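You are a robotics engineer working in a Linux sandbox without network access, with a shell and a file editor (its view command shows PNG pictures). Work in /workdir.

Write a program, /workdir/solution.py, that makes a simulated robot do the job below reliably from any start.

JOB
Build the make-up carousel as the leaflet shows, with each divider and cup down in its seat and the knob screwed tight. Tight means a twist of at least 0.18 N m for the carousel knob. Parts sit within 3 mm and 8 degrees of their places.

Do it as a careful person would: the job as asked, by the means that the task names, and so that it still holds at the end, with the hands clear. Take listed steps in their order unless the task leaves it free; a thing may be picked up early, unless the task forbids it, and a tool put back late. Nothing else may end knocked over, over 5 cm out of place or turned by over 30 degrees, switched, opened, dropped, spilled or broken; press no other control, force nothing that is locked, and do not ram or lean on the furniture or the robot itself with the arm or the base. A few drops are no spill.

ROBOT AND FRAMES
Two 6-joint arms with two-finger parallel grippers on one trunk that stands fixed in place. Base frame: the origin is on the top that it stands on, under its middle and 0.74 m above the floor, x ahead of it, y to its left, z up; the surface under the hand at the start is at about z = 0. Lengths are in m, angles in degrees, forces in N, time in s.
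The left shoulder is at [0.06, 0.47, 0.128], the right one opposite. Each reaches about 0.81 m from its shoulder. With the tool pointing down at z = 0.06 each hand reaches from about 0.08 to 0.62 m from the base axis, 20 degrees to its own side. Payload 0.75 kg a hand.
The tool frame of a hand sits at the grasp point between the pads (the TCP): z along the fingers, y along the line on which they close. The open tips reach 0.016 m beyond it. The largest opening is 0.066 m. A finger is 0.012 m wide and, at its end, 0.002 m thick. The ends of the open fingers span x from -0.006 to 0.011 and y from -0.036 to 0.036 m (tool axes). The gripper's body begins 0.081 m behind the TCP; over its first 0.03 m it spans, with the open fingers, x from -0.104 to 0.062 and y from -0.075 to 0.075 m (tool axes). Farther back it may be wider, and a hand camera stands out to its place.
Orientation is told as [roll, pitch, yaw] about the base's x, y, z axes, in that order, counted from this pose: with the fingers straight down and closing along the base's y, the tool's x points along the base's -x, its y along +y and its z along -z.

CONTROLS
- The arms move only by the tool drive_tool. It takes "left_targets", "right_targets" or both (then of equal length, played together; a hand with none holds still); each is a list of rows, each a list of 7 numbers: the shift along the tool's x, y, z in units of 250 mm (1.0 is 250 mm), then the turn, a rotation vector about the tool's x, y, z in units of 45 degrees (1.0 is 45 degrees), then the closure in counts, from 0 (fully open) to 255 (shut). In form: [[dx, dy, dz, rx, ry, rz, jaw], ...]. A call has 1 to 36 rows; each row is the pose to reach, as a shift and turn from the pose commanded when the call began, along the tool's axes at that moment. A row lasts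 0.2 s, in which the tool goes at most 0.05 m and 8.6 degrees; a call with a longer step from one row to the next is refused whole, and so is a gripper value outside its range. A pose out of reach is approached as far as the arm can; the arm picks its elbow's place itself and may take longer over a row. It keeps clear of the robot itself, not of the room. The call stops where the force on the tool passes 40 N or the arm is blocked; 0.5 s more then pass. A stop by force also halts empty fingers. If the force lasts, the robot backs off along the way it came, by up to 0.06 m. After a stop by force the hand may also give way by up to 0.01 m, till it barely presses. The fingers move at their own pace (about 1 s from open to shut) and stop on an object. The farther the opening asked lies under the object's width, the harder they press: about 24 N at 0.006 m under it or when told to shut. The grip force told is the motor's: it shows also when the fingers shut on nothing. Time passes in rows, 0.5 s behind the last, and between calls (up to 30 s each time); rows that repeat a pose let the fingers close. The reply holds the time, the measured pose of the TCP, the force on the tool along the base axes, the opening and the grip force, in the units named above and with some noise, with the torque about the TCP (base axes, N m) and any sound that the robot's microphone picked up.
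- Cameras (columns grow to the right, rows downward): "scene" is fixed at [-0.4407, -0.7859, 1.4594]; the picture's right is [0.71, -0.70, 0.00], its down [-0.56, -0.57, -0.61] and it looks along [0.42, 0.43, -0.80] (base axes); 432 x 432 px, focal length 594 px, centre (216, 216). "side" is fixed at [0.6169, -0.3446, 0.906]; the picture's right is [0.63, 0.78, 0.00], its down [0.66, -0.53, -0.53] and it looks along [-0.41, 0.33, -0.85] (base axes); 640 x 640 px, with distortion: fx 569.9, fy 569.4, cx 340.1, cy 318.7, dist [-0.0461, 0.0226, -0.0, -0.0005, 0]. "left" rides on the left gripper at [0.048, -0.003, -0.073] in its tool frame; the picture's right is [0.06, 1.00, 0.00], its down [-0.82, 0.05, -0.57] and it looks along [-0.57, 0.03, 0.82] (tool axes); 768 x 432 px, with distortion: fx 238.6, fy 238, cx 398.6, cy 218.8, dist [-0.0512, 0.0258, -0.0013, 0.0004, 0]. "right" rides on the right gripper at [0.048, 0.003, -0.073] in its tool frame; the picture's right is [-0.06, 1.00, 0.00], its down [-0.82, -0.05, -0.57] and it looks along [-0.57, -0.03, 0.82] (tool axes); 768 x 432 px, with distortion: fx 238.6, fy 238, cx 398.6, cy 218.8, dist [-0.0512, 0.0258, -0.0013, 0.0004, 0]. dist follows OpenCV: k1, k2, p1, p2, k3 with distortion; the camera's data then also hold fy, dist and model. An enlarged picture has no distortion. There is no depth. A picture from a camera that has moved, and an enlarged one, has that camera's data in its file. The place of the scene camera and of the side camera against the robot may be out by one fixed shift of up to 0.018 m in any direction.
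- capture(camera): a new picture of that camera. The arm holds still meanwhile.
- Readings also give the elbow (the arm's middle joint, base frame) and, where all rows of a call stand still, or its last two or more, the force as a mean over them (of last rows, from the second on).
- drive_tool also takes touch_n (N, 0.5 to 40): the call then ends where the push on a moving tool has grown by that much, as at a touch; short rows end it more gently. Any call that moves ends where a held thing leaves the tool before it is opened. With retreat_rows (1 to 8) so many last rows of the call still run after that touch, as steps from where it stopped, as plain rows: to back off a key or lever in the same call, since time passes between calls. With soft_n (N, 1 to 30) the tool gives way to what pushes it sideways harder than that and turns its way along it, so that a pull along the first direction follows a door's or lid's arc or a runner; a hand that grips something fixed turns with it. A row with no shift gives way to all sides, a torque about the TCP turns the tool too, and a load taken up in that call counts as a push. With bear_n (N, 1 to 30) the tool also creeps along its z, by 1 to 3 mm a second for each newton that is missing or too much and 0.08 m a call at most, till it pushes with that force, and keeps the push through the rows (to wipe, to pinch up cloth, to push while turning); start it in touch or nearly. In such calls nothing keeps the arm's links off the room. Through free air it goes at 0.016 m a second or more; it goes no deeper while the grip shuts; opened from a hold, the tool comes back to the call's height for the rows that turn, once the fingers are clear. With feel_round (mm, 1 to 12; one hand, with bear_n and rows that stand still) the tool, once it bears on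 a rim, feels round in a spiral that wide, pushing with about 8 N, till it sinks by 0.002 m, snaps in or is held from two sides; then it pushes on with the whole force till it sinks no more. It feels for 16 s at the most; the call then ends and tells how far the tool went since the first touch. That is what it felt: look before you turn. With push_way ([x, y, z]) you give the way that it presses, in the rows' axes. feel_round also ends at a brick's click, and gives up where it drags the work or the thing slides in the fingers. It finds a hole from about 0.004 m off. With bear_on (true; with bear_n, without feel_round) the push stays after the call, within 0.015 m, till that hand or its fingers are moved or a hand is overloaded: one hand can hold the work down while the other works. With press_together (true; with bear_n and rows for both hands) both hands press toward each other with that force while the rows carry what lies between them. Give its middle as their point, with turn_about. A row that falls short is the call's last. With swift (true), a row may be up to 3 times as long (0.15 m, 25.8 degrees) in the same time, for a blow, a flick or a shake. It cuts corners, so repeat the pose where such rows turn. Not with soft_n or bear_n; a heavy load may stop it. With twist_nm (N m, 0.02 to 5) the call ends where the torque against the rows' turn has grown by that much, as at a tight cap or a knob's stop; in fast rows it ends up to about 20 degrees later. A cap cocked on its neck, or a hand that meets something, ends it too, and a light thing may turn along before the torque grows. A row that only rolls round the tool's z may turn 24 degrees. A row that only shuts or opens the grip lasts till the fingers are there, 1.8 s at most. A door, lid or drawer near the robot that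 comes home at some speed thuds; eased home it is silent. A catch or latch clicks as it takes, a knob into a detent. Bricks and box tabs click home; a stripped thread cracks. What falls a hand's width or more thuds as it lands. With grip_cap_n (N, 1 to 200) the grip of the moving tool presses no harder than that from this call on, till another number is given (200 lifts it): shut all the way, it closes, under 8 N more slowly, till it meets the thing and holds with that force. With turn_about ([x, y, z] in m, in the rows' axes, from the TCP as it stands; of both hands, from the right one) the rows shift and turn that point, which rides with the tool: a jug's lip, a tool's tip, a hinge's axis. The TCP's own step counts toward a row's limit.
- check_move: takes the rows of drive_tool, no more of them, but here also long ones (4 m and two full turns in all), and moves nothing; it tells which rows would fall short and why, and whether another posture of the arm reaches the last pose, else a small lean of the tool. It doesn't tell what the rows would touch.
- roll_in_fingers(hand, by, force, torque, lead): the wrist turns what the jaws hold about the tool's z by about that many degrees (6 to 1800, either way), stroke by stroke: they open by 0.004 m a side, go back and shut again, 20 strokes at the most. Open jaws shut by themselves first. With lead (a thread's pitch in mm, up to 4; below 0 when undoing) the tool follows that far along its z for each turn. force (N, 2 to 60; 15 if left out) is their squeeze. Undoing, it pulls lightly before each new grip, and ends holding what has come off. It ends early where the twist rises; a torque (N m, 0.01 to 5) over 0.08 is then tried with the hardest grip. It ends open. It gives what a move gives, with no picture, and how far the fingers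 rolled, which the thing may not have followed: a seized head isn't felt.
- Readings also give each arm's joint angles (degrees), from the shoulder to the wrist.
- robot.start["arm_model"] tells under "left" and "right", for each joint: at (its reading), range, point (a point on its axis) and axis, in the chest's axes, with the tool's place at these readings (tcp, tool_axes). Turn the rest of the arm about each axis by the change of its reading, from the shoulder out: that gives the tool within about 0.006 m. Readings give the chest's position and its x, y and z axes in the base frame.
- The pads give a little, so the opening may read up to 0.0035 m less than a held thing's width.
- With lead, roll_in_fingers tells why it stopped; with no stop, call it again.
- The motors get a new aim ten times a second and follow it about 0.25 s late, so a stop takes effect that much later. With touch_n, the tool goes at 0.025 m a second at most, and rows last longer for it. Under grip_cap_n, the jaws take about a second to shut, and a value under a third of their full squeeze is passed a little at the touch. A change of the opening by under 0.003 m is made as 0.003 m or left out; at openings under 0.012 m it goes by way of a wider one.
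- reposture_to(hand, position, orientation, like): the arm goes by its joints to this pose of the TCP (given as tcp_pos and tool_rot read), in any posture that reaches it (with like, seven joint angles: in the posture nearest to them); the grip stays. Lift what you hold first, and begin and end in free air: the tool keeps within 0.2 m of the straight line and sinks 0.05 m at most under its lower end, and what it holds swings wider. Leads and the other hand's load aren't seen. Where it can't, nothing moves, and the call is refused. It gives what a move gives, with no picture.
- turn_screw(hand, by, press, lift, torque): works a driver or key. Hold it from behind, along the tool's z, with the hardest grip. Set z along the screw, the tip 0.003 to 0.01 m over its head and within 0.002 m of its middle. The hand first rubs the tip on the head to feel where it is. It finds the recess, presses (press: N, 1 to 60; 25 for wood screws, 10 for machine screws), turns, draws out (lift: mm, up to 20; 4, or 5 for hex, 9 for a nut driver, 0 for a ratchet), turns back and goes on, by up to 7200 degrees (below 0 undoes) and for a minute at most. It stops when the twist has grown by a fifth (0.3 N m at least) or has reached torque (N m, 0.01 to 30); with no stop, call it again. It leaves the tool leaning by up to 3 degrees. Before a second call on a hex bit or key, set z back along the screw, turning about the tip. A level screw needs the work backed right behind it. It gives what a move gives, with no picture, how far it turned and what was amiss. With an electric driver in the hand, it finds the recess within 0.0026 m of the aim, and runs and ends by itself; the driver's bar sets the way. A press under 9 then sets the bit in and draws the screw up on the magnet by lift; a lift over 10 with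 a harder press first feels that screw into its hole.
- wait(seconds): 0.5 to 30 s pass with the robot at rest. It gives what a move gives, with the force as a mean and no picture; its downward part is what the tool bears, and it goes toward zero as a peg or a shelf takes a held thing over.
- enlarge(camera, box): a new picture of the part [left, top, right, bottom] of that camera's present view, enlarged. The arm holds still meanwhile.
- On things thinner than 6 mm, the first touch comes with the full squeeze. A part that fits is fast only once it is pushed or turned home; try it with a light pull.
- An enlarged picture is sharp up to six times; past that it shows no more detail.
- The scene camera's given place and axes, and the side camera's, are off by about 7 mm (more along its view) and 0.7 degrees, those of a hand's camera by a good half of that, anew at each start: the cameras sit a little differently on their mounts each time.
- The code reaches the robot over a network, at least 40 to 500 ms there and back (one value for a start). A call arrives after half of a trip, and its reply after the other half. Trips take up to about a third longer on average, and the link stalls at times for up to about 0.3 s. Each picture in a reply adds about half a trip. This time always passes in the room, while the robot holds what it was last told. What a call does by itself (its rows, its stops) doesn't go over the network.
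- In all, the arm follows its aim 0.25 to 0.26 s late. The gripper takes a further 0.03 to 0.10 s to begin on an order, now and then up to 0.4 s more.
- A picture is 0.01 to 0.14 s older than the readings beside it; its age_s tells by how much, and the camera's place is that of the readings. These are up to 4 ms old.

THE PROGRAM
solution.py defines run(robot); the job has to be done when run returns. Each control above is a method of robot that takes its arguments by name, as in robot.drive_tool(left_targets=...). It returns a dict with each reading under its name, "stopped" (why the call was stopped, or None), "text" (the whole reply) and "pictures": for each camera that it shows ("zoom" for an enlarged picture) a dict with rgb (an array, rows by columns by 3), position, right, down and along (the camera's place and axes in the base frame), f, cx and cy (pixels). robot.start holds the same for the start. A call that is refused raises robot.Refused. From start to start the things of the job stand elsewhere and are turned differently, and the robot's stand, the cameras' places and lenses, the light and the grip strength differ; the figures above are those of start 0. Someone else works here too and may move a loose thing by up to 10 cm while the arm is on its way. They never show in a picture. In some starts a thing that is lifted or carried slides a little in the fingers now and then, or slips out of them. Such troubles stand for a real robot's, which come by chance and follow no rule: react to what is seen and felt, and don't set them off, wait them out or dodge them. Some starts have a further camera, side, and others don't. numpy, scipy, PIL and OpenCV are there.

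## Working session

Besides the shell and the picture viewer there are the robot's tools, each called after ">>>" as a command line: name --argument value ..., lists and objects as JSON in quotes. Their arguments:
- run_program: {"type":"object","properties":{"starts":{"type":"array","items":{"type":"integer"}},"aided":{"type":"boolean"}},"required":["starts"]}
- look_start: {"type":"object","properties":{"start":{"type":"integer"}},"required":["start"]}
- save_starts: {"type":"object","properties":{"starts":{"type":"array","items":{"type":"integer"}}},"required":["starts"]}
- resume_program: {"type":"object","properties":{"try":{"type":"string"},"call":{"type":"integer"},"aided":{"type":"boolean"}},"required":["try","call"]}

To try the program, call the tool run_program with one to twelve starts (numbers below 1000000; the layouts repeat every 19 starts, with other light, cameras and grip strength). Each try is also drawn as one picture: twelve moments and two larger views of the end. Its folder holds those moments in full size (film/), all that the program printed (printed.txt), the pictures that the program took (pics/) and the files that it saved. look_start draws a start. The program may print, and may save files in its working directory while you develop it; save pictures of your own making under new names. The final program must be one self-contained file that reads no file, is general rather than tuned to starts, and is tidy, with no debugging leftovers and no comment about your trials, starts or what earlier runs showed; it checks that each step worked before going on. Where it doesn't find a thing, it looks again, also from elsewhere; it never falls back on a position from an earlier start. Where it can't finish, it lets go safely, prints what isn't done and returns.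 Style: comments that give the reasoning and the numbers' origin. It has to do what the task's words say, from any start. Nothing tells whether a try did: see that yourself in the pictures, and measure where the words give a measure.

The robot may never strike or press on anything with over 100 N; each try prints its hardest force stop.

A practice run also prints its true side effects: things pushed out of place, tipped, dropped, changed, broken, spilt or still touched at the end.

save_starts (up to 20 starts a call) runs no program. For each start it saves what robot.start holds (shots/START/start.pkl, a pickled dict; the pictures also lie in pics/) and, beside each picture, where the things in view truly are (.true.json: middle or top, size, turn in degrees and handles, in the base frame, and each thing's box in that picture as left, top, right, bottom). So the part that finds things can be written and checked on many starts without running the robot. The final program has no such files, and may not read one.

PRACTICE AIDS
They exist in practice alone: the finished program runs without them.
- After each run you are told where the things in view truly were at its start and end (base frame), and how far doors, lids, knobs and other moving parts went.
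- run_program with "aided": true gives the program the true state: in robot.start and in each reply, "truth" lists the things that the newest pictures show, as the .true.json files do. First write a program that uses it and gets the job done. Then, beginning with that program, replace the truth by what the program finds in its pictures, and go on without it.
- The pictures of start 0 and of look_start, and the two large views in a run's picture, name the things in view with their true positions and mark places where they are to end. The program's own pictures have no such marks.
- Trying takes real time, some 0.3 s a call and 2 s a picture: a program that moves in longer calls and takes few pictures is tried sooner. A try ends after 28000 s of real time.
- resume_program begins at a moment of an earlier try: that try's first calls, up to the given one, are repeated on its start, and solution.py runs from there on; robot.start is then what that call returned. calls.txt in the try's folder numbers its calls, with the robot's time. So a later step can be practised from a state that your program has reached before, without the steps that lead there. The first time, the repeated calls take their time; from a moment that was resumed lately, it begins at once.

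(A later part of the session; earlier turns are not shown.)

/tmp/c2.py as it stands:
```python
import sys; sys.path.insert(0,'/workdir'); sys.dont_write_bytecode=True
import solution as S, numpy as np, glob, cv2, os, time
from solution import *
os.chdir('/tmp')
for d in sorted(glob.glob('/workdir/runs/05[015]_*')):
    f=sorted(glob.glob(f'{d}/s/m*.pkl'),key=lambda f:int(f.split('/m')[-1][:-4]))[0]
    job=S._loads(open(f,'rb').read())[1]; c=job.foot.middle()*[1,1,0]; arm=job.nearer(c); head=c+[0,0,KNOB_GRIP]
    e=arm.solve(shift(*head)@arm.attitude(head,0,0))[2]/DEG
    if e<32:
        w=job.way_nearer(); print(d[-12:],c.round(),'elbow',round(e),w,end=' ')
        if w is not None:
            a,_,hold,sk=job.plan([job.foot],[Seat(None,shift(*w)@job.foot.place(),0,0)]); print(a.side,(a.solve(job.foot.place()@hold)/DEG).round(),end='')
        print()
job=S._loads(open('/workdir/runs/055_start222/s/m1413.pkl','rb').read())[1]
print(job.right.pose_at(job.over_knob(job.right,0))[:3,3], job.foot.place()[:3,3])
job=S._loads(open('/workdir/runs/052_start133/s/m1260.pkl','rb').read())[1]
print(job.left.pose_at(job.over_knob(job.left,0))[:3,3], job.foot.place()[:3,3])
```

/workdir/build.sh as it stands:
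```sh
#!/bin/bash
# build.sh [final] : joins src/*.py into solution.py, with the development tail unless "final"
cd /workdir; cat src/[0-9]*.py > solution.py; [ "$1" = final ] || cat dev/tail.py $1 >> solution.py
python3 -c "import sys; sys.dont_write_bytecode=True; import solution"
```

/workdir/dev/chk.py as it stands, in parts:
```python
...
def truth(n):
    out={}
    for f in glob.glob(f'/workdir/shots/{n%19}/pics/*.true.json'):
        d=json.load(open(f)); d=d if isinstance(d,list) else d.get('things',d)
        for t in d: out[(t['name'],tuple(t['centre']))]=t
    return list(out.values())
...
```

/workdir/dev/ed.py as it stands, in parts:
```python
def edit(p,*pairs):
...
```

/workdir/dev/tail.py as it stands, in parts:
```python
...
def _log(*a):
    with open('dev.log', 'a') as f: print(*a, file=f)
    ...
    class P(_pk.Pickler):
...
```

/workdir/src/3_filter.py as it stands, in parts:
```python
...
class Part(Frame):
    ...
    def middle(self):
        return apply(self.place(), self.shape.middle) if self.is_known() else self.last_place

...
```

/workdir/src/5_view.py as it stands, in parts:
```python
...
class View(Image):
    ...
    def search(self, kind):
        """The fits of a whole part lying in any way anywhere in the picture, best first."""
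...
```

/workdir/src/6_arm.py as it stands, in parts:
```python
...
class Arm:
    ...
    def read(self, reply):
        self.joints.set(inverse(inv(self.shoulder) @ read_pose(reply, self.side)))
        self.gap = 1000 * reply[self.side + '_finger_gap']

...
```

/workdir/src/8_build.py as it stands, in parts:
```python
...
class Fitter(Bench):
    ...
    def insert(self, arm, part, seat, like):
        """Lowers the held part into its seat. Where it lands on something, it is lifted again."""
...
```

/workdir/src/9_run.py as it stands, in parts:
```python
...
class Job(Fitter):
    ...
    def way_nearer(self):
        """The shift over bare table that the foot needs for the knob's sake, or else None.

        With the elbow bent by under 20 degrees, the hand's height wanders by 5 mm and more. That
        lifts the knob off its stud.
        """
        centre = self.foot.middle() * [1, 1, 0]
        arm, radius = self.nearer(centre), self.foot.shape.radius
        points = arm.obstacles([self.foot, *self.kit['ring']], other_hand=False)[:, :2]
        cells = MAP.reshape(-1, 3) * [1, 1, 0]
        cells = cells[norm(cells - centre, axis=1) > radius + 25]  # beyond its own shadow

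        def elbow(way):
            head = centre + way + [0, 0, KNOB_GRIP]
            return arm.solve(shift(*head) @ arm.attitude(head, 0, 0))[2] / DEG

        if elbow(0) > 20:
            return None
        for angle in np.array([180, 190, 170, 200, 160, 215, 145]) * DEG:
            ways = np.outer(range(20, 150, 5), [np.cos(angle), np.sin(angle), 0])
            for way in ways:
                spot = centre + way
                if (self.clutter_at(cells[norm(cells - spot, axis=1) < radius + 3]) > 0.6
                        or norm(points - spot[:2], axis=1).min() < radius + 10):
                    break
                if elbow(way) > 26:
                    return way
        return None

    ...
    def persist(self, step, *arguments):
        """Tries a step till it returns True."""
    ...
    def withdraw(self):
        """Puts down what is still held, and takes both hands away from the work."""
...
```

```bash
cd /workdir; python3 - <<'E'
import sys; sys.path.insert(0,'dev'); from ed import edit
edit('src/9_run.py',("range(20, 150, 5)","range(30, 150, 5)"))
E
cat > dev/x_slide.py <<'E'
def _run(robot):
    job = Job(robot)
    for arm in job.scene.arms:
        job.persist(job.calibrate, arm)
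    job.persist(job.make_room)
    _log('== slides', job.slides, job.foot.middle())
    job.persist(job.fill, *job.steps[0])
    job.withdraw()
E
tail -32 dev/tail.py; ./build.sh dev/x_slide.py; python3 /tmp/c2.py; ls shots | head -3; python3 - <<'E'
import json,glob
f=sorted(glob.glob('/workdir/shots/13/pics/*scene*.true.json')+glob.glob('/workdir/shots/13/*scene*.true.json'))
print(f); print(open(f[0]).read()[:1500])
E
for d in runs/0[45]*; do [ -f $d/truth.txt ] && python3 - $d <<'E'
import sys,re,numpy as np
d=sys.argv[1]; P=[eval(re.search(r'\[.*?\]',l).group()) for l in open(d+'/truth.txt') if 'foot' in l]
if P and np.linalg.norm(np.subtract(P[0],P[-1]))>12: print(d,P[0],P[-1])
E
done
```

```text
    _S['ins'] = None; _snap(f"m{_S['calls']}"); _log('== spin', h.kind, round(a / DEG), 'call', _S['calls']); return o(self, h, a)
@_wrap(Job, 'build')
def _(o, self):
    o(self); _snap(f"m{_S['calls']}"); _log('== built call', _S['calls'])
@_wrap(Job, 'stroke')
def _(o, self, arm, *a):
    r = o(self, arm, *a); _log('== stroke', _S['calls'], r, a[-1], f'q {(arm.q / DEG).round()}', self.knob.seat.miss(self.knob)[0]); return r
@_wrap(Job, 'fasten')
def _(o, self):
    _S['ins'] = None; _snap(f"m{_S['calls']}"); _log('== fasten call', _S['calls']); return o(self)
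@_wrap(Trouble, '__init__')
def _(o, self, *a): _log('!! TROUBLE', *a); o(self, *a)
@_wrap(Arm, 'drive')
def _(o, self, aims, **k):
    q0 = self.q; qa = [inverse(inv(self.shoulder) @ T) for T in [self.command] + aims]; r = o(self, aims, **k)
    with open('arm.txt', 'a') as f:
        print(repr((_S['calls'], self.side, self.reply['time'], self.held and self.held.kind, (q0 / DEG).round(3).tolist(), (np.array(qa) / DEG).round(3).tolist(), (self.q / DEG).round(3).tolist(), self.reply[self.side + '_force'], self.reply[self.side + '_moment'])), file=f)
    return r
@_wrap(Fitter, 'set_down')
def _(o, self, arm):
    _S['ins'] = None; _log('== set down call', _S['calls']); return o(self, arm)
@_wrap(Job, 'leaning')
def _(o, self):
    _S['ins'] = None; _snap(f"m{_S['calls']}"); _log('== leaning call', _S['calls']); r = o(self)
    t = [x for x in _things(_S['last']) if 'divider' in x['name']]
    for s in self.slots:
        d = s.part; near = [x for x in t if norm(1000 * np.array(x['centre']) - d.middle()) < 20]
        _log('== LEAN', f'az {bearing(s.place()[:, 0]) / DEG:.0f}', s.miss(d)[0], f'{s.miss(d)[1] / DEG:.1f}', 'sd %.1f' % (np.sqrt(self.scene.covariance[d.slots, d.slots][3, 3]) / DEG), 'true', [x['tilt'] for x in near])
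    return r
@_wrap(Job, 'pinch')
def _(o, self, *a):
    _log('== pinch call', _S['calls']); r = o(self, *a); _log('== pinched', r and r.side, _S['calls']); return r
050_start120 [315. -14.   0.] elbow 28 None 
050_start121 [327. -20.   0.] elbow 29 None 
050_start124 [327. -19.   0.] elbow 29 None 
050_start127 [394. -37.   0.] elbow 0 [-30.   0.   0.] left [-58.  51.  55.   0.  55.   2.]
051_start133 [325.  28.   0.] elbow 31 None 
051_start137 [351.  23.   0.] elbow 25 None 
051_start139 [315. -11.   0.] elbow 28 None 
051_start146 [393. -37.   0.] elbow 0 [-30.   0.   0.] left [-56.  53.  52.   0.  56.   3.]
051_start165 [387. -34.   0.] elbow 0 [-35.   0.   0.] left [-57.  50.  58.   0.  54.   1.]
051_start184 [385. -32.   0.] elbow 0 [-35.   0.   0.] left [-58.  50.  58.   3.  54.  -6.]
051_start203 [394. -36.   0.] elbow 0 [-30.   0.   0.] right [52. 41. 73.  7. 48. -5.]
055_start222 [390. -34.   0.] elbow 0 [-35.   0.   0.] left [-58.  51.  56.   1.  54.   1.]
055_start228 [325.  28.   0.] elbow 31 None 
055_start232 [350.  23.   0.] elbow 24 None 
055_start234 [312. -13.   0.] elbow 28 None 
[386.72 -30.87 193.48] [387.01 -28.53  -0.66]
[326.41  28.98 193.48] [326.93  30.03  -0.61]
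0
1
10
['/workdir/shots/13/pics/000_scene.true.json']
{"time_s": 0.0, "things": [{"name": "carousel foot", "centre": [0.376, -0.027, 0.026], "size": [0.136, 0.136, 0.051], "yaw": 0.0, "tilt": 0, "foot_top_z": [0.0, 0.051], "box": [231, 197, 301, 248]}, {"name": "glide ring", "centre": [0.194, 0.094, 0.011], "size": [0.042, 0.042, 0.009], "yaw": -13.0, "tilt": 0, "foot_top_z": [0.006, 0.015], "box": [200, 153, 219, 168]}, {"name": "turntable tray", "centre": [0.397, 0.215, 0.079], "size": [0.17, 0.17, 0.146], "yaw": -90.0, "tilt": 0, "foot_top_z": [0.006, 0.152], "box": [277, 99, 354, 180]}, {"name": "carousel divider", "centre": [0.242, 0.325, 0.035], "size": [0.063, 0.004, 0.058], "yaw": 0.0, "tilt": 0, "foot_top_z": [0.006, 0.064], "box": [257, 95, 282, 120]}, {"name": "carousel divider", "centre": [0.242, 0.275, 0.035], "size": [0.063, 0.004, 0.058], "yaw": 0.0, "tilt": 0, "foot_top_z": [0.006, 0.064], "box": [249, 103, 274, 130]}, {"name": "carousel divider", "centre": [0.242, 0.225, 0.035], "size": [0.063, 0.004, 0.058], "yaw": 0.0, "tilt": 0, "foot_top_z": [0.006, 0.064], "box": [240, 113, 267, 141]}, {"name": "carousel divider", "centre": [0.242, 0.175, 0.035], "size": [0.063, 0.004, 0.058], "yaw": 0.0, "tilt": 0, "foot_top_z": [0.006, 0.064], "box": [231, 124, 258, 152]}, {"name": "carousel sleeve", "centre": [0.276, -0.149, 0.023], "size": [0.022, 0.022, 0.034], "yaw": 54.0, "tilt": 0, "foot_top_z": [0.006, 0.04], "box": [184, 227, 200, 251]}, {"name": "cup tray", "centre": [0.408, -0.307, 0.016], "size": [0.148, 0.148,
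runs/041_start66 [322, 30, 26] [274, 47, 26]
runs/044_start91 [320, 68, 26] [256, 61, 26]
runs/051_start132 [274, 32, 26] [303, 22, 26]
```

>>> run_program --starts '[222,241,260,279]' --aided true

```text
start 222: the program ran to its end; ended at 589 s after 230 calls; force stops 0; side effects: none; picture: runs/056_start222/film.png
truly, at the start (base frame, m): carousel foot middle [0.376, -0.027, 0.026], turned 0.0 degrees; glide ring middle [0.194, 0.094, 0.011], turned -13.0 degrees; turntable tray middle [0.397, 0.215, 0.079], turned -90.0 degrees; carousel divider middle [0.242, 0.325, 0.035], turned 0.0 degrees; carousel divider middle [0.242, 0.275, 0.035], turned 0.0 degrees; carousel divider middle [0.242, 0.225, 0.035], turned 0.0 degrees; carousel divider middle [0.242, 0.175, 0.035], turned 0.0 degrees; carousel sleeve middle [0.276, -0.149, 0.023], turned 54.0 degrees; cup tray middle [0.408, -0.307, 0.016], turned -90.0 degrees; brush cup middle [0.185, -0.108, 0.026], turned 177.0 degrees; brush cup middle [0.23, -0.221, 0.029], turned -90.0 degrees; brush cup middle [0.262, -0.298, 0.029], turned 86.0 degrees; brush cup middle [0.146, -0.303, 0.023], turned -45.0 degrees; carousel sleeve middle [0.294, -0.201, 0.023], turned -171.0 degrees; ring dish middle [0.438, -0.14, 0.014], turned -1.0 degrees; carousel knob middle [0.362, -0.135, 0.022], turned 147.0 degrees
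truly, at the end (base frame, m): carousel foot middle [0.351, -0.034, 0.026], turned -1.0 degrees; glide ring middle [0.351, -0.034, 0.021], turned -16.0 degrees; turntable tray middle [0.397, 0.215, 0.079], turned -90.0 degrees; carousel divider middle [0.242, 0.325, 0.035], turned 0.0 degrees; carousel divider middle [0.242, 0.275, 0.035], turned 0.0 degrees; carousel divider middle [0.242, 0.225, 0.035], turned 0.0 degrees; carousel divider middle [0.242, 0.175, 0.035], turned 0.0 degrees; carousel sleeve middle [0.276, -0.149, 0.023], turned 54.0 degrees; cup tray middle [0.408, -0.307, 0.016], turned -90.0 degrees; brush cup middle [0.185, -0.108, 0.026], turned 177.0 degrees; brush cup middle [0.23, -0.221, 0.029], turned -90.0 degrees; brush cup middle [0.262, -0.298, 0.029], turned 86.0 degrees; brush cup middle [0.146, -0.303, 0.023], turned -45.0 degrees; carousel sleeve middle [0.294, -0.201, 0.023], turned -171.0 degrees; ring dish middle [0.438, -0.14, 0.014], turned -1.0 degrees; carousel knob middle [0.111, -0.018, 0.016], turned -157.0 degrees

start 241: the program ran to its end; ended at 489 s after 211 calls; force stops 0; side effects: none; picture: runs/056_start241/film.png
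truly, at the start (base frame, m): carousel foot middle [0.376, -0.027, 0.026], turned 0.0 degrees; glide ring middle [0.194, 0.094, 0.011], turned -13.0 degrees; turntable tray middle [0.397, 0.215, 0.079], turned -90.0 degrees; carousel divider middle [0.242, 0.325, 0.035], turned 0.0 degrees; carousel divider middle [0.242, 0.275, 0.035], turned 0.0 degrees; carousel divider middle [0.242, 0.225, 0.035], turned 0.0 degrees; carousel divider middle [0.242, 0.175, 0.035], turned 0.0 degrees; carousel sleeve middle [0.276, -0.149, 0.023], turned 54.0 degrees; cup tray middle [0.408, -0.307, 0.016], turned -90.0 degrees; brush cup middle [0.185, -0.108, 0.026], turned 177.0 degrees; brush cup middle [0.23, -0.221, 0.029], turned -90.0 degrees; brush cup middle [0.262, -0.298, 0.029], turned 86.0 degrees; brush cup middle [0.146, -0.303, 0.023], turned -45.0 degrees; carousel sleeve middle [0.294, -0.201, 0.023], turned -171.0 degrees; ring dish middle [0.438, -0.14, 0.014], turned -1.0 degrees; carousel knob middle [0.362, -0.135, 0.022], turned 147.0 degrees
truly, at the end (base frame, m): carousel foot middle [0.351, -0.035, 0.026], turned -2.0 degrees; glide ring middle [0.35, -0.035, 0.021], turned 13.0 degrees; turntable tray middle [0.397, 0.215, 0.079], turned -90.0 degrees; carousel divider middle [0.242, 0.325, 0.035], turned 0.0 degrees; carousel divider middle [0.242, 0.275, 0.035], turned 0.0 degrees; carousel divider middle [0.242, 0.225, 0.035], turned 0.0 degrees; carousel divider middle [0.242, 0.175, 0.035], turned 0.0 degrees; carousel sleeve middle [0.276, -0.149, 0.023], turned 54.0 degrees; cup tray middle [0.408, -0.307, 0.016], turned -90.0 degrees; brush cup middle [0.185, -0.108, 0.026], turned 177.0 degrees; brush cup middle [0.23, -0.221, 0.029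], turned -90.0 degrees; brush cup middle [0.262, -0.298, 0.029], turned 86.0 degrees; brush cup middle [0.146, -0.303, 0.023], turned -45.0 degrees; carousel sleeve middle [0.294, -0.201, 0.023], turned -171.0 degrees; ring dish middle [0.438, -0.14, 0.014], turned -1.0 degrees; carousel knob middle [0.118, -0.013, 0.016], turned -156.0 degrees

start 260: the program ran to its end; ended at 558 s after 219 calls; force stops 0; side effects: none; picture: runs/056_start260/film.png
truly, at the start (base frame, m): carousel foot middle [0.376, -0.027, 0.026], turned 0.0 degrees; glide ring middle [0.194, 0.094, 0.011], turned -13.0 degrees; turntable tray middle [0.397, 0.215, 0.079], turned -90.0 degrees; carousel divider middle [0.242, 0.325, 0.035], turned 0.0 degrees; carousel divider middle [0.242, 0.275, 0.035], turned 0.0 degrees; carousel divider middle [0.242, 0.225, 0.035], turned 0.0 degrees; carousel divider middle [0.242, 0.175, 0.035], turned 0.0 degrees; carousel sleeve middle [0.276, -0.149, 0.023], turned 54.0 degrees; cup tray middle [0.408, -0.307, 0.016], turned -90.0 degrees; brush cup middle [0.185, -0.108, 0.026], turned 177.0 degrees; brush cup middle [0.23, -0.221, 0.029], turned -90.0 degrees; brush cup middle [0.262, -0.298, 0.029], turned 86.0 degrees; brush cup middle [0.146, -0.303, 0.023], turned -45.0 degrees; carousel sleeve middle [0.294, -0.201, 0.023], turned -171.0 degrees; ring dish middle [0.438, -0.14, 0.014], turned -1.0 degrees; carousel knob middle [0.362, -0.135, 0.022], turned 147.0 degrees
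truly, at the end (base frame, m): carousel foot middle [0.421, 0.001, 0.026], turned 0.0 degrees; glide ring middle [0.421, 0.001, 0.021], turned -2.0 degrees; turntable tray middle [0.397, 0.215, 0.079], turned -90.0 degrees; carousel divider middle [0.242, 0.325, 0.035], turned 0.0 degrees; carousel divider middle [0.242, 0.275, 0.035], turned 0.0 degrees; carousel divider middle [0.242, 0.225, 0.035], turned 0.0 degrees; carousel divider middle [0.242, 0.175, 0.035], turned 0.0 degrees; carousel sleeve middle [0.276, -0.149, 0.023], turned 54.0 degrees; cup tray middle [0.408, -0.307, 0.016], turned -90.0 degrees; brush cup middle [0.185, -0.108, 0.026], turned 177.0 degrees; brush cup middle [0.23, -0.221, 0.029], turned -90.0 degrees; brush cup middle [0.262, -0.298, 0.029], turned 86.0 degrees; brush cup middle [0.146, -0.303, 0.023], turned -45.0 degrees; carousel sleeve middle [0.294, -0.201, 0.023], turned -171.0 degrees; ring dish middle [0.438, -0.14, 0.014], turned -1.0 degrees; carousel knob middle [0.119, 0.005, 0.016], turned 131.0 degrees

start 279: the program ran to its end; ended at 453 s after 204 calls; force stops 0; side effects: none; picture: runs/056_start279/film.png
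truly, at the start (base frame, m): carousel foot middle [0.376, -0.027, 0.026], turned 0.0 degrees; glide ring middle [0.194, 0.094, 0.011], turned -13.0 degrees; turntable tray middle [0.397, 0.215, 0.079], turned -90.0 degrees; carousel divider middle [0.242, 0.325, 0.035], turned 0.0 degrees; carousel divider middle [0.242, 0.275, 0.035], turned 0.0 degrees; carousel divider middle [0.242, 0.225, 0.035], turned 0.0 degrees; carousel divider middle [0.242, 0.175, 0.035], turned 0.0 degrees; carousel sleeve middle [0.276, -0.149, 0.023], turned 54.0 degrees; cup tray middle [0.408, -0.307, 0.016], turned -90.0 degrees; brush cup middle [0.185, -0.108, 0.026], turned 177.0 degrees; brush cup middle [0.23, -0.221, 0.029], turned -90.0 degrees; brush cup middle [0.262, -0.298, 0.029], turned 86.0 degrees; brush cup middle [0.146, -0.303, 0.023], turned -45.0 degrees; carousel sleeve middle [0.294, -0.201, 0.023], turned -171.0 degrees; ring dish middle [0.438, -0.14, 0.014], turned -1.0 degrees; carousel knob middle [0.362, -0.135, 0.022], turned 147.0 degrees
truly, at the end (base frame, m): carousel foot middle [0.351, -0.034, 0.026], turned -2.0 degrees; glide ring middle [0.351, -0.034, 0.021], turned -15.0 degrees; turntable tray middle [0.397, 0.215, 0.079], turned -90.0 degrees; carousel divider middle [0.242, 0.325, 0.035], turned 0.0 degrees; carousel divider middle [0.242, 0.275, 0.035], turned 0.0 degrees; carousel divider middle [0.242, 0.225, 0.035], turned 0.0 degrees; carousel divider middle [0.242, 0.175, 0.035], turned 0.0 degrees; carousel sleeve middle [0.276, -0.149, 0.023], turned 54.0 degrees; cup tray middle [0.408, -0.307, 0.016], turned -90.0 degrees; brush cup middle [0.185, -0.108, 0.026], turned 177.0 degrees; brush cup middle [0.23, -0.221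, 0.029], turned -90.0 degrees; brush cup middle [0.262, -0.298, 0.029], turned 86.0 degrees; brush cup middle [0.146, -0.303, 0.023], turned -45.0 degrees; carousel sleeve middle [0.294, -0.201, 0.023], turned -171.0 degrees; ring dish middle [0.438, -0.14, 0.014], turned -1.0 degrees; carousel knob middle [0.124, -0.198, 0.016], turned 167.0 degrees
```

```bash
cd /workdir; for s in 222 241 260 279; do echo "--- $s"; grep -E "foot" runs/056_start$s/truth.txt | awk '{print}' | tr '\n' ';' | cut -c1-700; echo; grep -E "^==|!!|LOSE|STOPPED" runs/056_start$s/dev.log | head -30; done; ls runs/056_start260/s | grep m
```

```text
--- 222
1 carousel foot [376, -27, 26] tilt 0 yaw 0.0;90 carousel foot [355, -34, 26] tilt 0 yaw 0.0;91 carousel foot [354, -34, 26] tilt 0 yaw 0.0;92 carousel foot [351, -34, 26] tilt 0 yaw -1.0;

== fetch knob right [ 377. -145.   21.] tilt 0 q [ 46.  37.  80.   4.  65. -13.]
== set down call 114
== slides 1 [369.86 -43.33  24.95]
== mount ring call 136
== fetch ring left [215.  90.   8.] tilt 10 q [-71.  25. 103.   3.  43. -11.]
== insert ring in hand [ 0.66  0.19 -0.2  -0.06 -0.49  0.01]
--- 241
1 carousel foot [376, -27, 26] tilt 0 yaw 0.0;90 carousel foot [355, -36, 26] tilt 0 yaw -1.0;92 carousel foot [351, -36, 26] tilt 0 yaw -2.0;193 carousel foot [351, -35, 26] tilt 0 yaw -2.0;

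== fetch knob right [ 374. -143.   21.] tilt 0 q [ 46.  37.  80.   4.  64. -11.]
== set down call 118
== slides 1 [363.97 -43.58  24.78]
== mount ring call 140
== fetch ring left [208.  87.  10.] tilt 10 q [-70.  25. 103.  -0.  43.   6.]
== insert ring in hand [-0.51 -0.02 -0.69 -0.02 -0.36  0.  ]
--- 260
1 carousel foot [376, -27, 26] tilt 0 yaw 0.0;90 carousel foot [349, -32, 26] tilt 0 yaw 0.0;92 carousel foot [348, -32, 26] tilt 0 yaw 0.0;96 carousel foot [421, 1, 26] tilt 0 yaw 0.0;

== fetch knob right [ 372. -141.   21.] tilt 0 q [46. 37. 80.  3. 64. -8.]
== set down call 114
== slides 1 [358.6  -37.97  24.77]
== mount ring call 137
== fetch ring left [206.  88.  11.] tilt 10 q [-73.  25. 103.   8.  43. -26.]
== insert ring in hand [-2.41  0.29 -0.6  -0.21 -0.65  0.04]
!! TROUBLE the carousel has been moved
== mount ring call 173
== insert ring in hand [-2.52  0.29 -0.4  -0.23 -0.6   0.04]
--- 279
1 carousel foot [376, -27, 26] tilt 0 yaw 0.0;90 carousel foot [354, -34, 26] tilt 0 yaw -1.0;92 carousel foot [351, -34, 26] tilt 0 yaw -2.0;

== fetch knob right [ 368. -137.   21.] tilt 0 q [46. 37. 80.  4. 64. -3.]
== set down call 119
== slides 1 [357.41 -35.51  24.87]
== mount ring call 140
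== fetch ring left [200.  92.  10.] tilt 10 q [-73.  25. 102.   7.  44. -32.]
== insert ring in hand [-0.39  0.11 -1.25 -0.13 -0.34  0.02]
m137.pkl
m173.pkl
```

View /workdir/runs/056_start260/film.png

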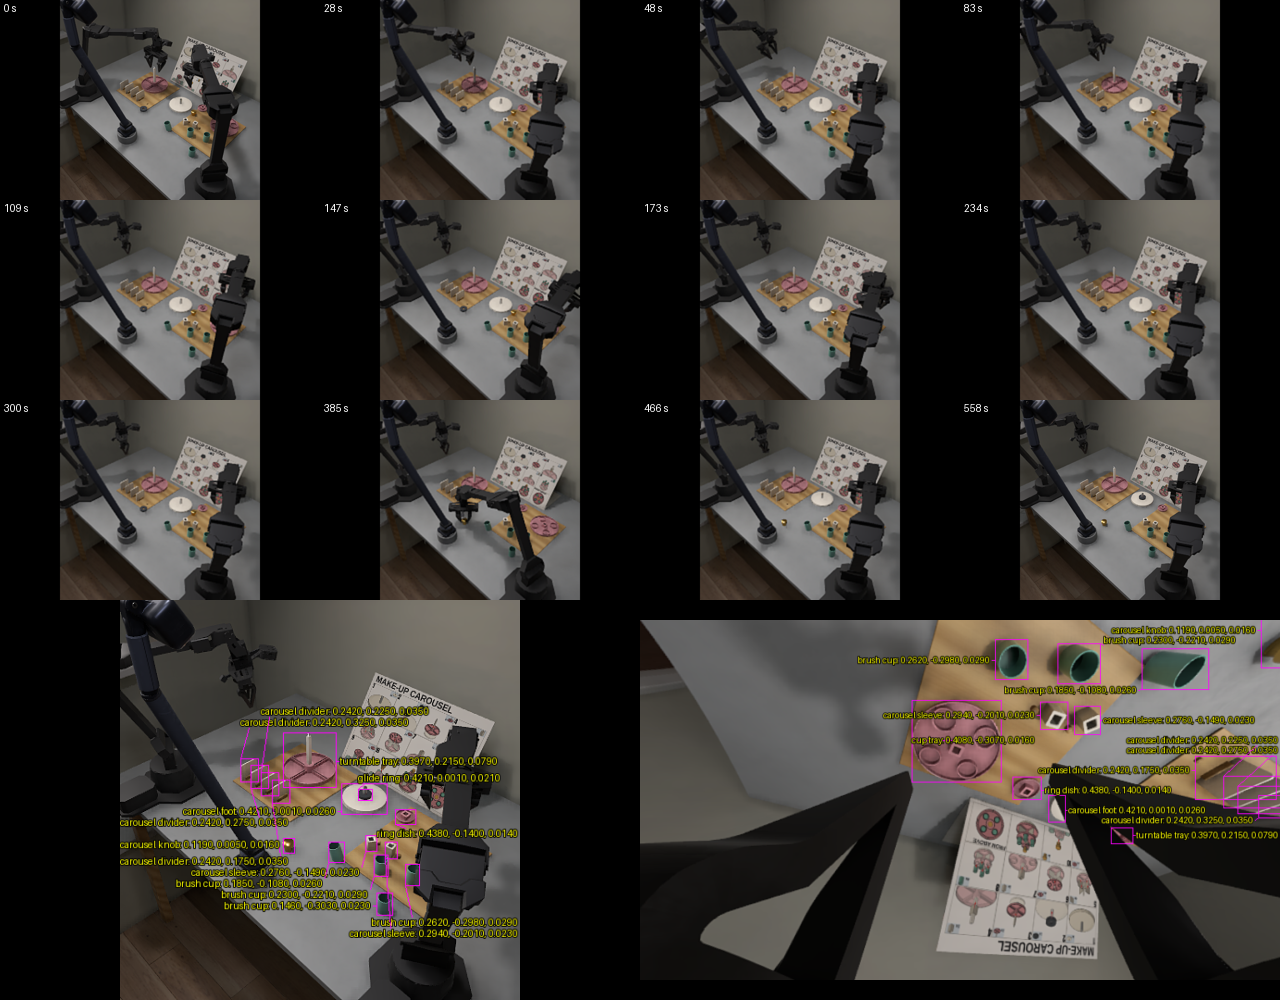

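```bash
cd /workdir; python3 - <<'E'
for l in open('runs/056_start260/rec.txt'):
    n,name,k,r=eval(l)
    if 86<=n<=101: print(n,name,r.get('time'),'L',r.get('left_tcp_pos'),r.get('left_finger_gap'),r.get('left_force'),'R',r.get('right_tcp_pos'),r.get('right_finger_gap'),r.get('right_force'),r.get('stopped'))
E
sed -n 88,100p runs/056_start260/calls.txt | cut -c1-160; grep -n "def find_carousel" -A32 src/7_job.py; grep -n "def survey" -A40 src/7_job.py
```

```text
86 drive_tool 319.2 L [0.289, 0.3457, 0.2578] 0.0659 [-1.8, 1.1, -1.0] R [0.3777, -0.039, 0.0488] 0.0244 [-4.7, -6.4, 0.3] None
88 drive_tool 320.6 L [0.289, 0.3457, 0.2579] 0.0659 [-0.9, 0.9, -0.4] R [0.377, -0.0385, 0.0488] 0.0244 [-4.2, -6.0, 0.7] None
89 drive_tool 322.2 L [0.2891, 0.3457, 0.2579] 0.0659 [-1.9, 0.9, 0.3] R [0.3768, -0.038, 0.0489] 0.0115 [-3.0, -5.3, 2.8] None
90 drive_tool 325.2 L [0.2891, 0.3457, 0.2579] 0.0659 [-1.1, 0.0, -0.3] R [0.35, -0.0438, 0.0486] 0.0115 [9.5, 8.4, -1.9] None
91 drive_tool 326.5 L [0.2891, 0.3457, 0.2579] 0.0659 [-1.4, 1.1, 0.0] R [0.3445, -0.0411, 0.0483] 0.0237 [5.5, 5.9, -2.1] None
92 drive_tool 328.2 L [0.2891, 0.3457, 0.258] 0.0659 [-0.8, 0.6, -0.1] R [0.3323, -0.0501, 0.0897] 0.0235 [4.2, 7.9, -1.8] None
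93 drive_tool 332.8 L [0.2892, 0.3457, 0.258] 0.0659 [-0.1, 0.1, -0.2] R [0.2937, -0.1053, 0.2583] 0.0235 [0.7, 1.8, -3.4] None
95 drive_tool 346.0 L [0.2893, 0.3457, 0.258] 0.0659 [0.3, 0.2, 0.0] R [0.293, -0.1052, 0.2625] 0.0424 [1.1, 1.9, -0.3] None
96 drive_tool 350.8 L [0.2893, 0.3457, 0.2579] 0.0659 [0.2, -0.3, 0.5] R [0.3621, -0.1377, 0.0833] 0.0424 [1.2, 1.5, 3.1] None
98 drive_tool 352.2 L [0.2893, 0.3457, 0.2579] 0.0659 [-0.5, -0.1, -0.6] R [0.3618, -0.1393, 0.0751] 0.0424 [1.0, 1.0, 3.0] None
99 drive_tool 353.2 L [0.2893, 0.3457, 0.2579] 0.0659 [-0.1, -0.8, 0.0] R [0.3628, -0.1402, 0.0656] 0.0424 [1.3, 2.3, 3.6] None
100 drive_tool 354.1 L [0.2893, 0.3457, 0.2579] 0.0659 [0.9, -0.8, -0.7] R [0.3627, -0.1404, 0.0585] 0.0424 [0.7, 1.6, 2.7] None
88 320.6 s drive_tool
89 322.2 s drive_tool
90 325.2 s drive_tool
91 326.5 s drive_tool
92 328.2 s drive_tool
93 332.8 s drive_tool
94 333.0 s enlarge
95 346.0 s drive_tool
96 350.8 s drive_tool
97 351.0 s enlarge
98 352.2 s drive_tool
99 353.2 s drive_tool
100 354.1 s drive_tool
189:    def find_carousel(self):
190-        """Looks at the carousel from above. If it has been pushed or moved, it is sought widely."""
191-        top = next((part for part in (self.tray, self.turntable) if part.seat), self.foot)
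192-        arm = min(self.scene.arms, key=lambda arm: (arm.held is not None,
193-                                                    arm is not self.nearer(top.middle())))
194-        self.park(self.other(arm))
195-        for doubt, swing in (3, 0), (3, 40), (50, -40), (0, 0):
196-            self.foot.loosen(spread(doubt, 0, 0, 0))
197-            T = arm.viewpoint(top.middle(), 330, swing * DEG, floor=POST_TOP + 20)
198-            if T is not None:
199-                arm.travel(T)
200-                if self.observe(arm, [top])[0]:
201-                    return
202-        top.lose()
203-        if top.is_known():
204-            raise Trouble('the carousel is not to be found')
160:    def survey(self, needed):
161-        """Seeks lost parts till each has been seen a second time, from elsewhere.
162-
163-        What isn't found is left till its kind is needed: other parts may be hiding it till then.
164-        """
165-        def doubtful():
166-            return [part for part in self.scene.parts if part.trust < CONFIRMED
167-                    and (not part.given_up or part.kind in ('foot', needed))]
168-
169-        for swing in np.array([0, 45, -45, 20, -20]) * DEG:
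170-            for spot in [part.last_place for part in doubtful() if part.last_place is not None]:
171-                self.scan(spot * [1, 1, 0], swing, 300)
172-            for x, y in SPOTS:
173-                if any(part.trust < GOOD_FIT + 0.15 for part in doubtful()):
174-                    self.scan(np.array([x, y, 0]), swing, 300)
175-            for aside in np.array([50, -50]) * DEG:
176-                for part in doubtful():
177-                    if 0 < part.trust < CONFIRMED:
178-                        self.scan(part.middle(), swing + aside, 230)
179-        for part in doubtful():
180-            part.given_up = True
181-        for kind in 'foot', needed:
182-            if not any(part.is_known() and part.seat is None for part in self.kit[kind]):
183-                raise Trouble(f'no {kind} is to be found')
184-
185-    def observe(self, arm, parts):
186-        view = arm.look(self.outline(arm.camera, parts))
187-        return [view.track(part) for part in parts]
188-
189-    def find_carousel(self):
190-        """Looks at the carousel from above. If it has been pushed or moved, it is sought widely."""
191-        top = next((part for part in (self.tray, self.turntable) if part.seat), self.foot)
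192-        arm = min(self.scene.arms, key=lambda arm: (arm.held is not None,
193-                                                    arm is not self.nearer(top.middle())))
194-        self.park(self.other(arm))
195-        for doubt, swing in (3, 0), (3, 40), (50, -40), (0, 0):
196-            self.foot.loosen(spread(doubt, 0, 0, 0))
197-            T = arm.viewpoint(top.middle(), 330, swing * DEG, floor=POST_TOP + 20)
198-            if T is not None:
199-                arm.travel(T)
200-                if self.observe(arm, [top])[0]:
```

```bash
cd /workdir; cat src/0_doc.py; grep -n "def grips" -A10 src/6_arm.py; grep -n "def lose" -A16 src/3_filter.py; grep -n "def clutter_at" -B1 -A8 src/7_job.py; grep -n "^MAP" src/*.py; awk 'length>100' src/*.py
```

```text
"""Builds the make-up carousel in the leaflet's order, and screws its knob tight.

The arms' readings are millimetres and degrees off, which is more than the parts' fits allow. So
all is done by the hand cameras: the edges of each part's shape are matched with enlarged pictures,
and one Kalman filter learns from these matches both where the parts are and how the arms err.
A part is measured against its seat before it goes in, and again once it has been let go; the
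dividers, which can tip in their slots, once more at the end. A step that goes wrong raises
Trouble; the hands then draw back, look again and try another grip.
"""
137:    def grips(self, part):
138-        return self.gap > 0.4 * GRIPS[part.kind][0]
139-
140-    def tip(self, T):
141-        """Where the load's underside, or else the TCP, is with the tool at T."""
142-        return (T @ self.held.T if self.held else T)[:3, 3]
143-
144-    def error(self):
145-        return self.tip(self.tool.place()) - self.tip(self.aim())
146-
147-    def touches(self):
132:    def lose(self):
133-        """Has the part sought anew, unless it is in the carousel, which is sought as a whole."""
134-        if self.seat is None and not any(part.parent is self for part in self.scene.parts):
135-            self.trust, self.last_place = 0, self.middle()
136-            self.reset(None, None, np.zeros(6))
137-
138-    def middle(self):
139-        return apply(self.place(), self.shape.middle) if self.is_known() else self.last_place
140-
141-    def hand_over(self, parent, sigma):
142-        """Keeps the part where it is, but ties it to another parent."""
143-        self.reset(parent, inv(parent.place()) @ self.place() if parent else self.place(), sigma)
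144-
135-
136:    def clutter_at(self, points):
137-        cells = np.round((points[:, :2] - MAP[0, 0, :2]) / CELL).astype(int)
138-        rows, columns = np.clip(cells, 0, np.array(self.clutter.shape) - 1).T
139-        return np.sort(self.clutter[rows, columns])[-4:].mean()
140-
141-    def scan(self, spot, swing, distance):
142-        """Looks down at a spot: checks the loose parts that show there, and seeks lost ones."""
143-        arm = self.nearer(spot)
144-        self.park(self.other(arm))
src/7_job.py:16:MAP = np.moveaxis(np.mgrid[0:520:CELL, -560:560:CELL, BOARD + 4:BOARD + 5][..., 0], 0, -1)
```

```bash
cd /workdir; ./build.sh final; rm -rf src_bak_057; cp -r src src_bak_057; cp solution.py solution_057.py.txt; wc -l solution.py; grep -nE "_log|pickle|open\(|truth" solution.py; python3 -m pyflakes solution.py 2>&1 | head
```

```text
2179 solution.py
python3.13: No module named pyflakes
```

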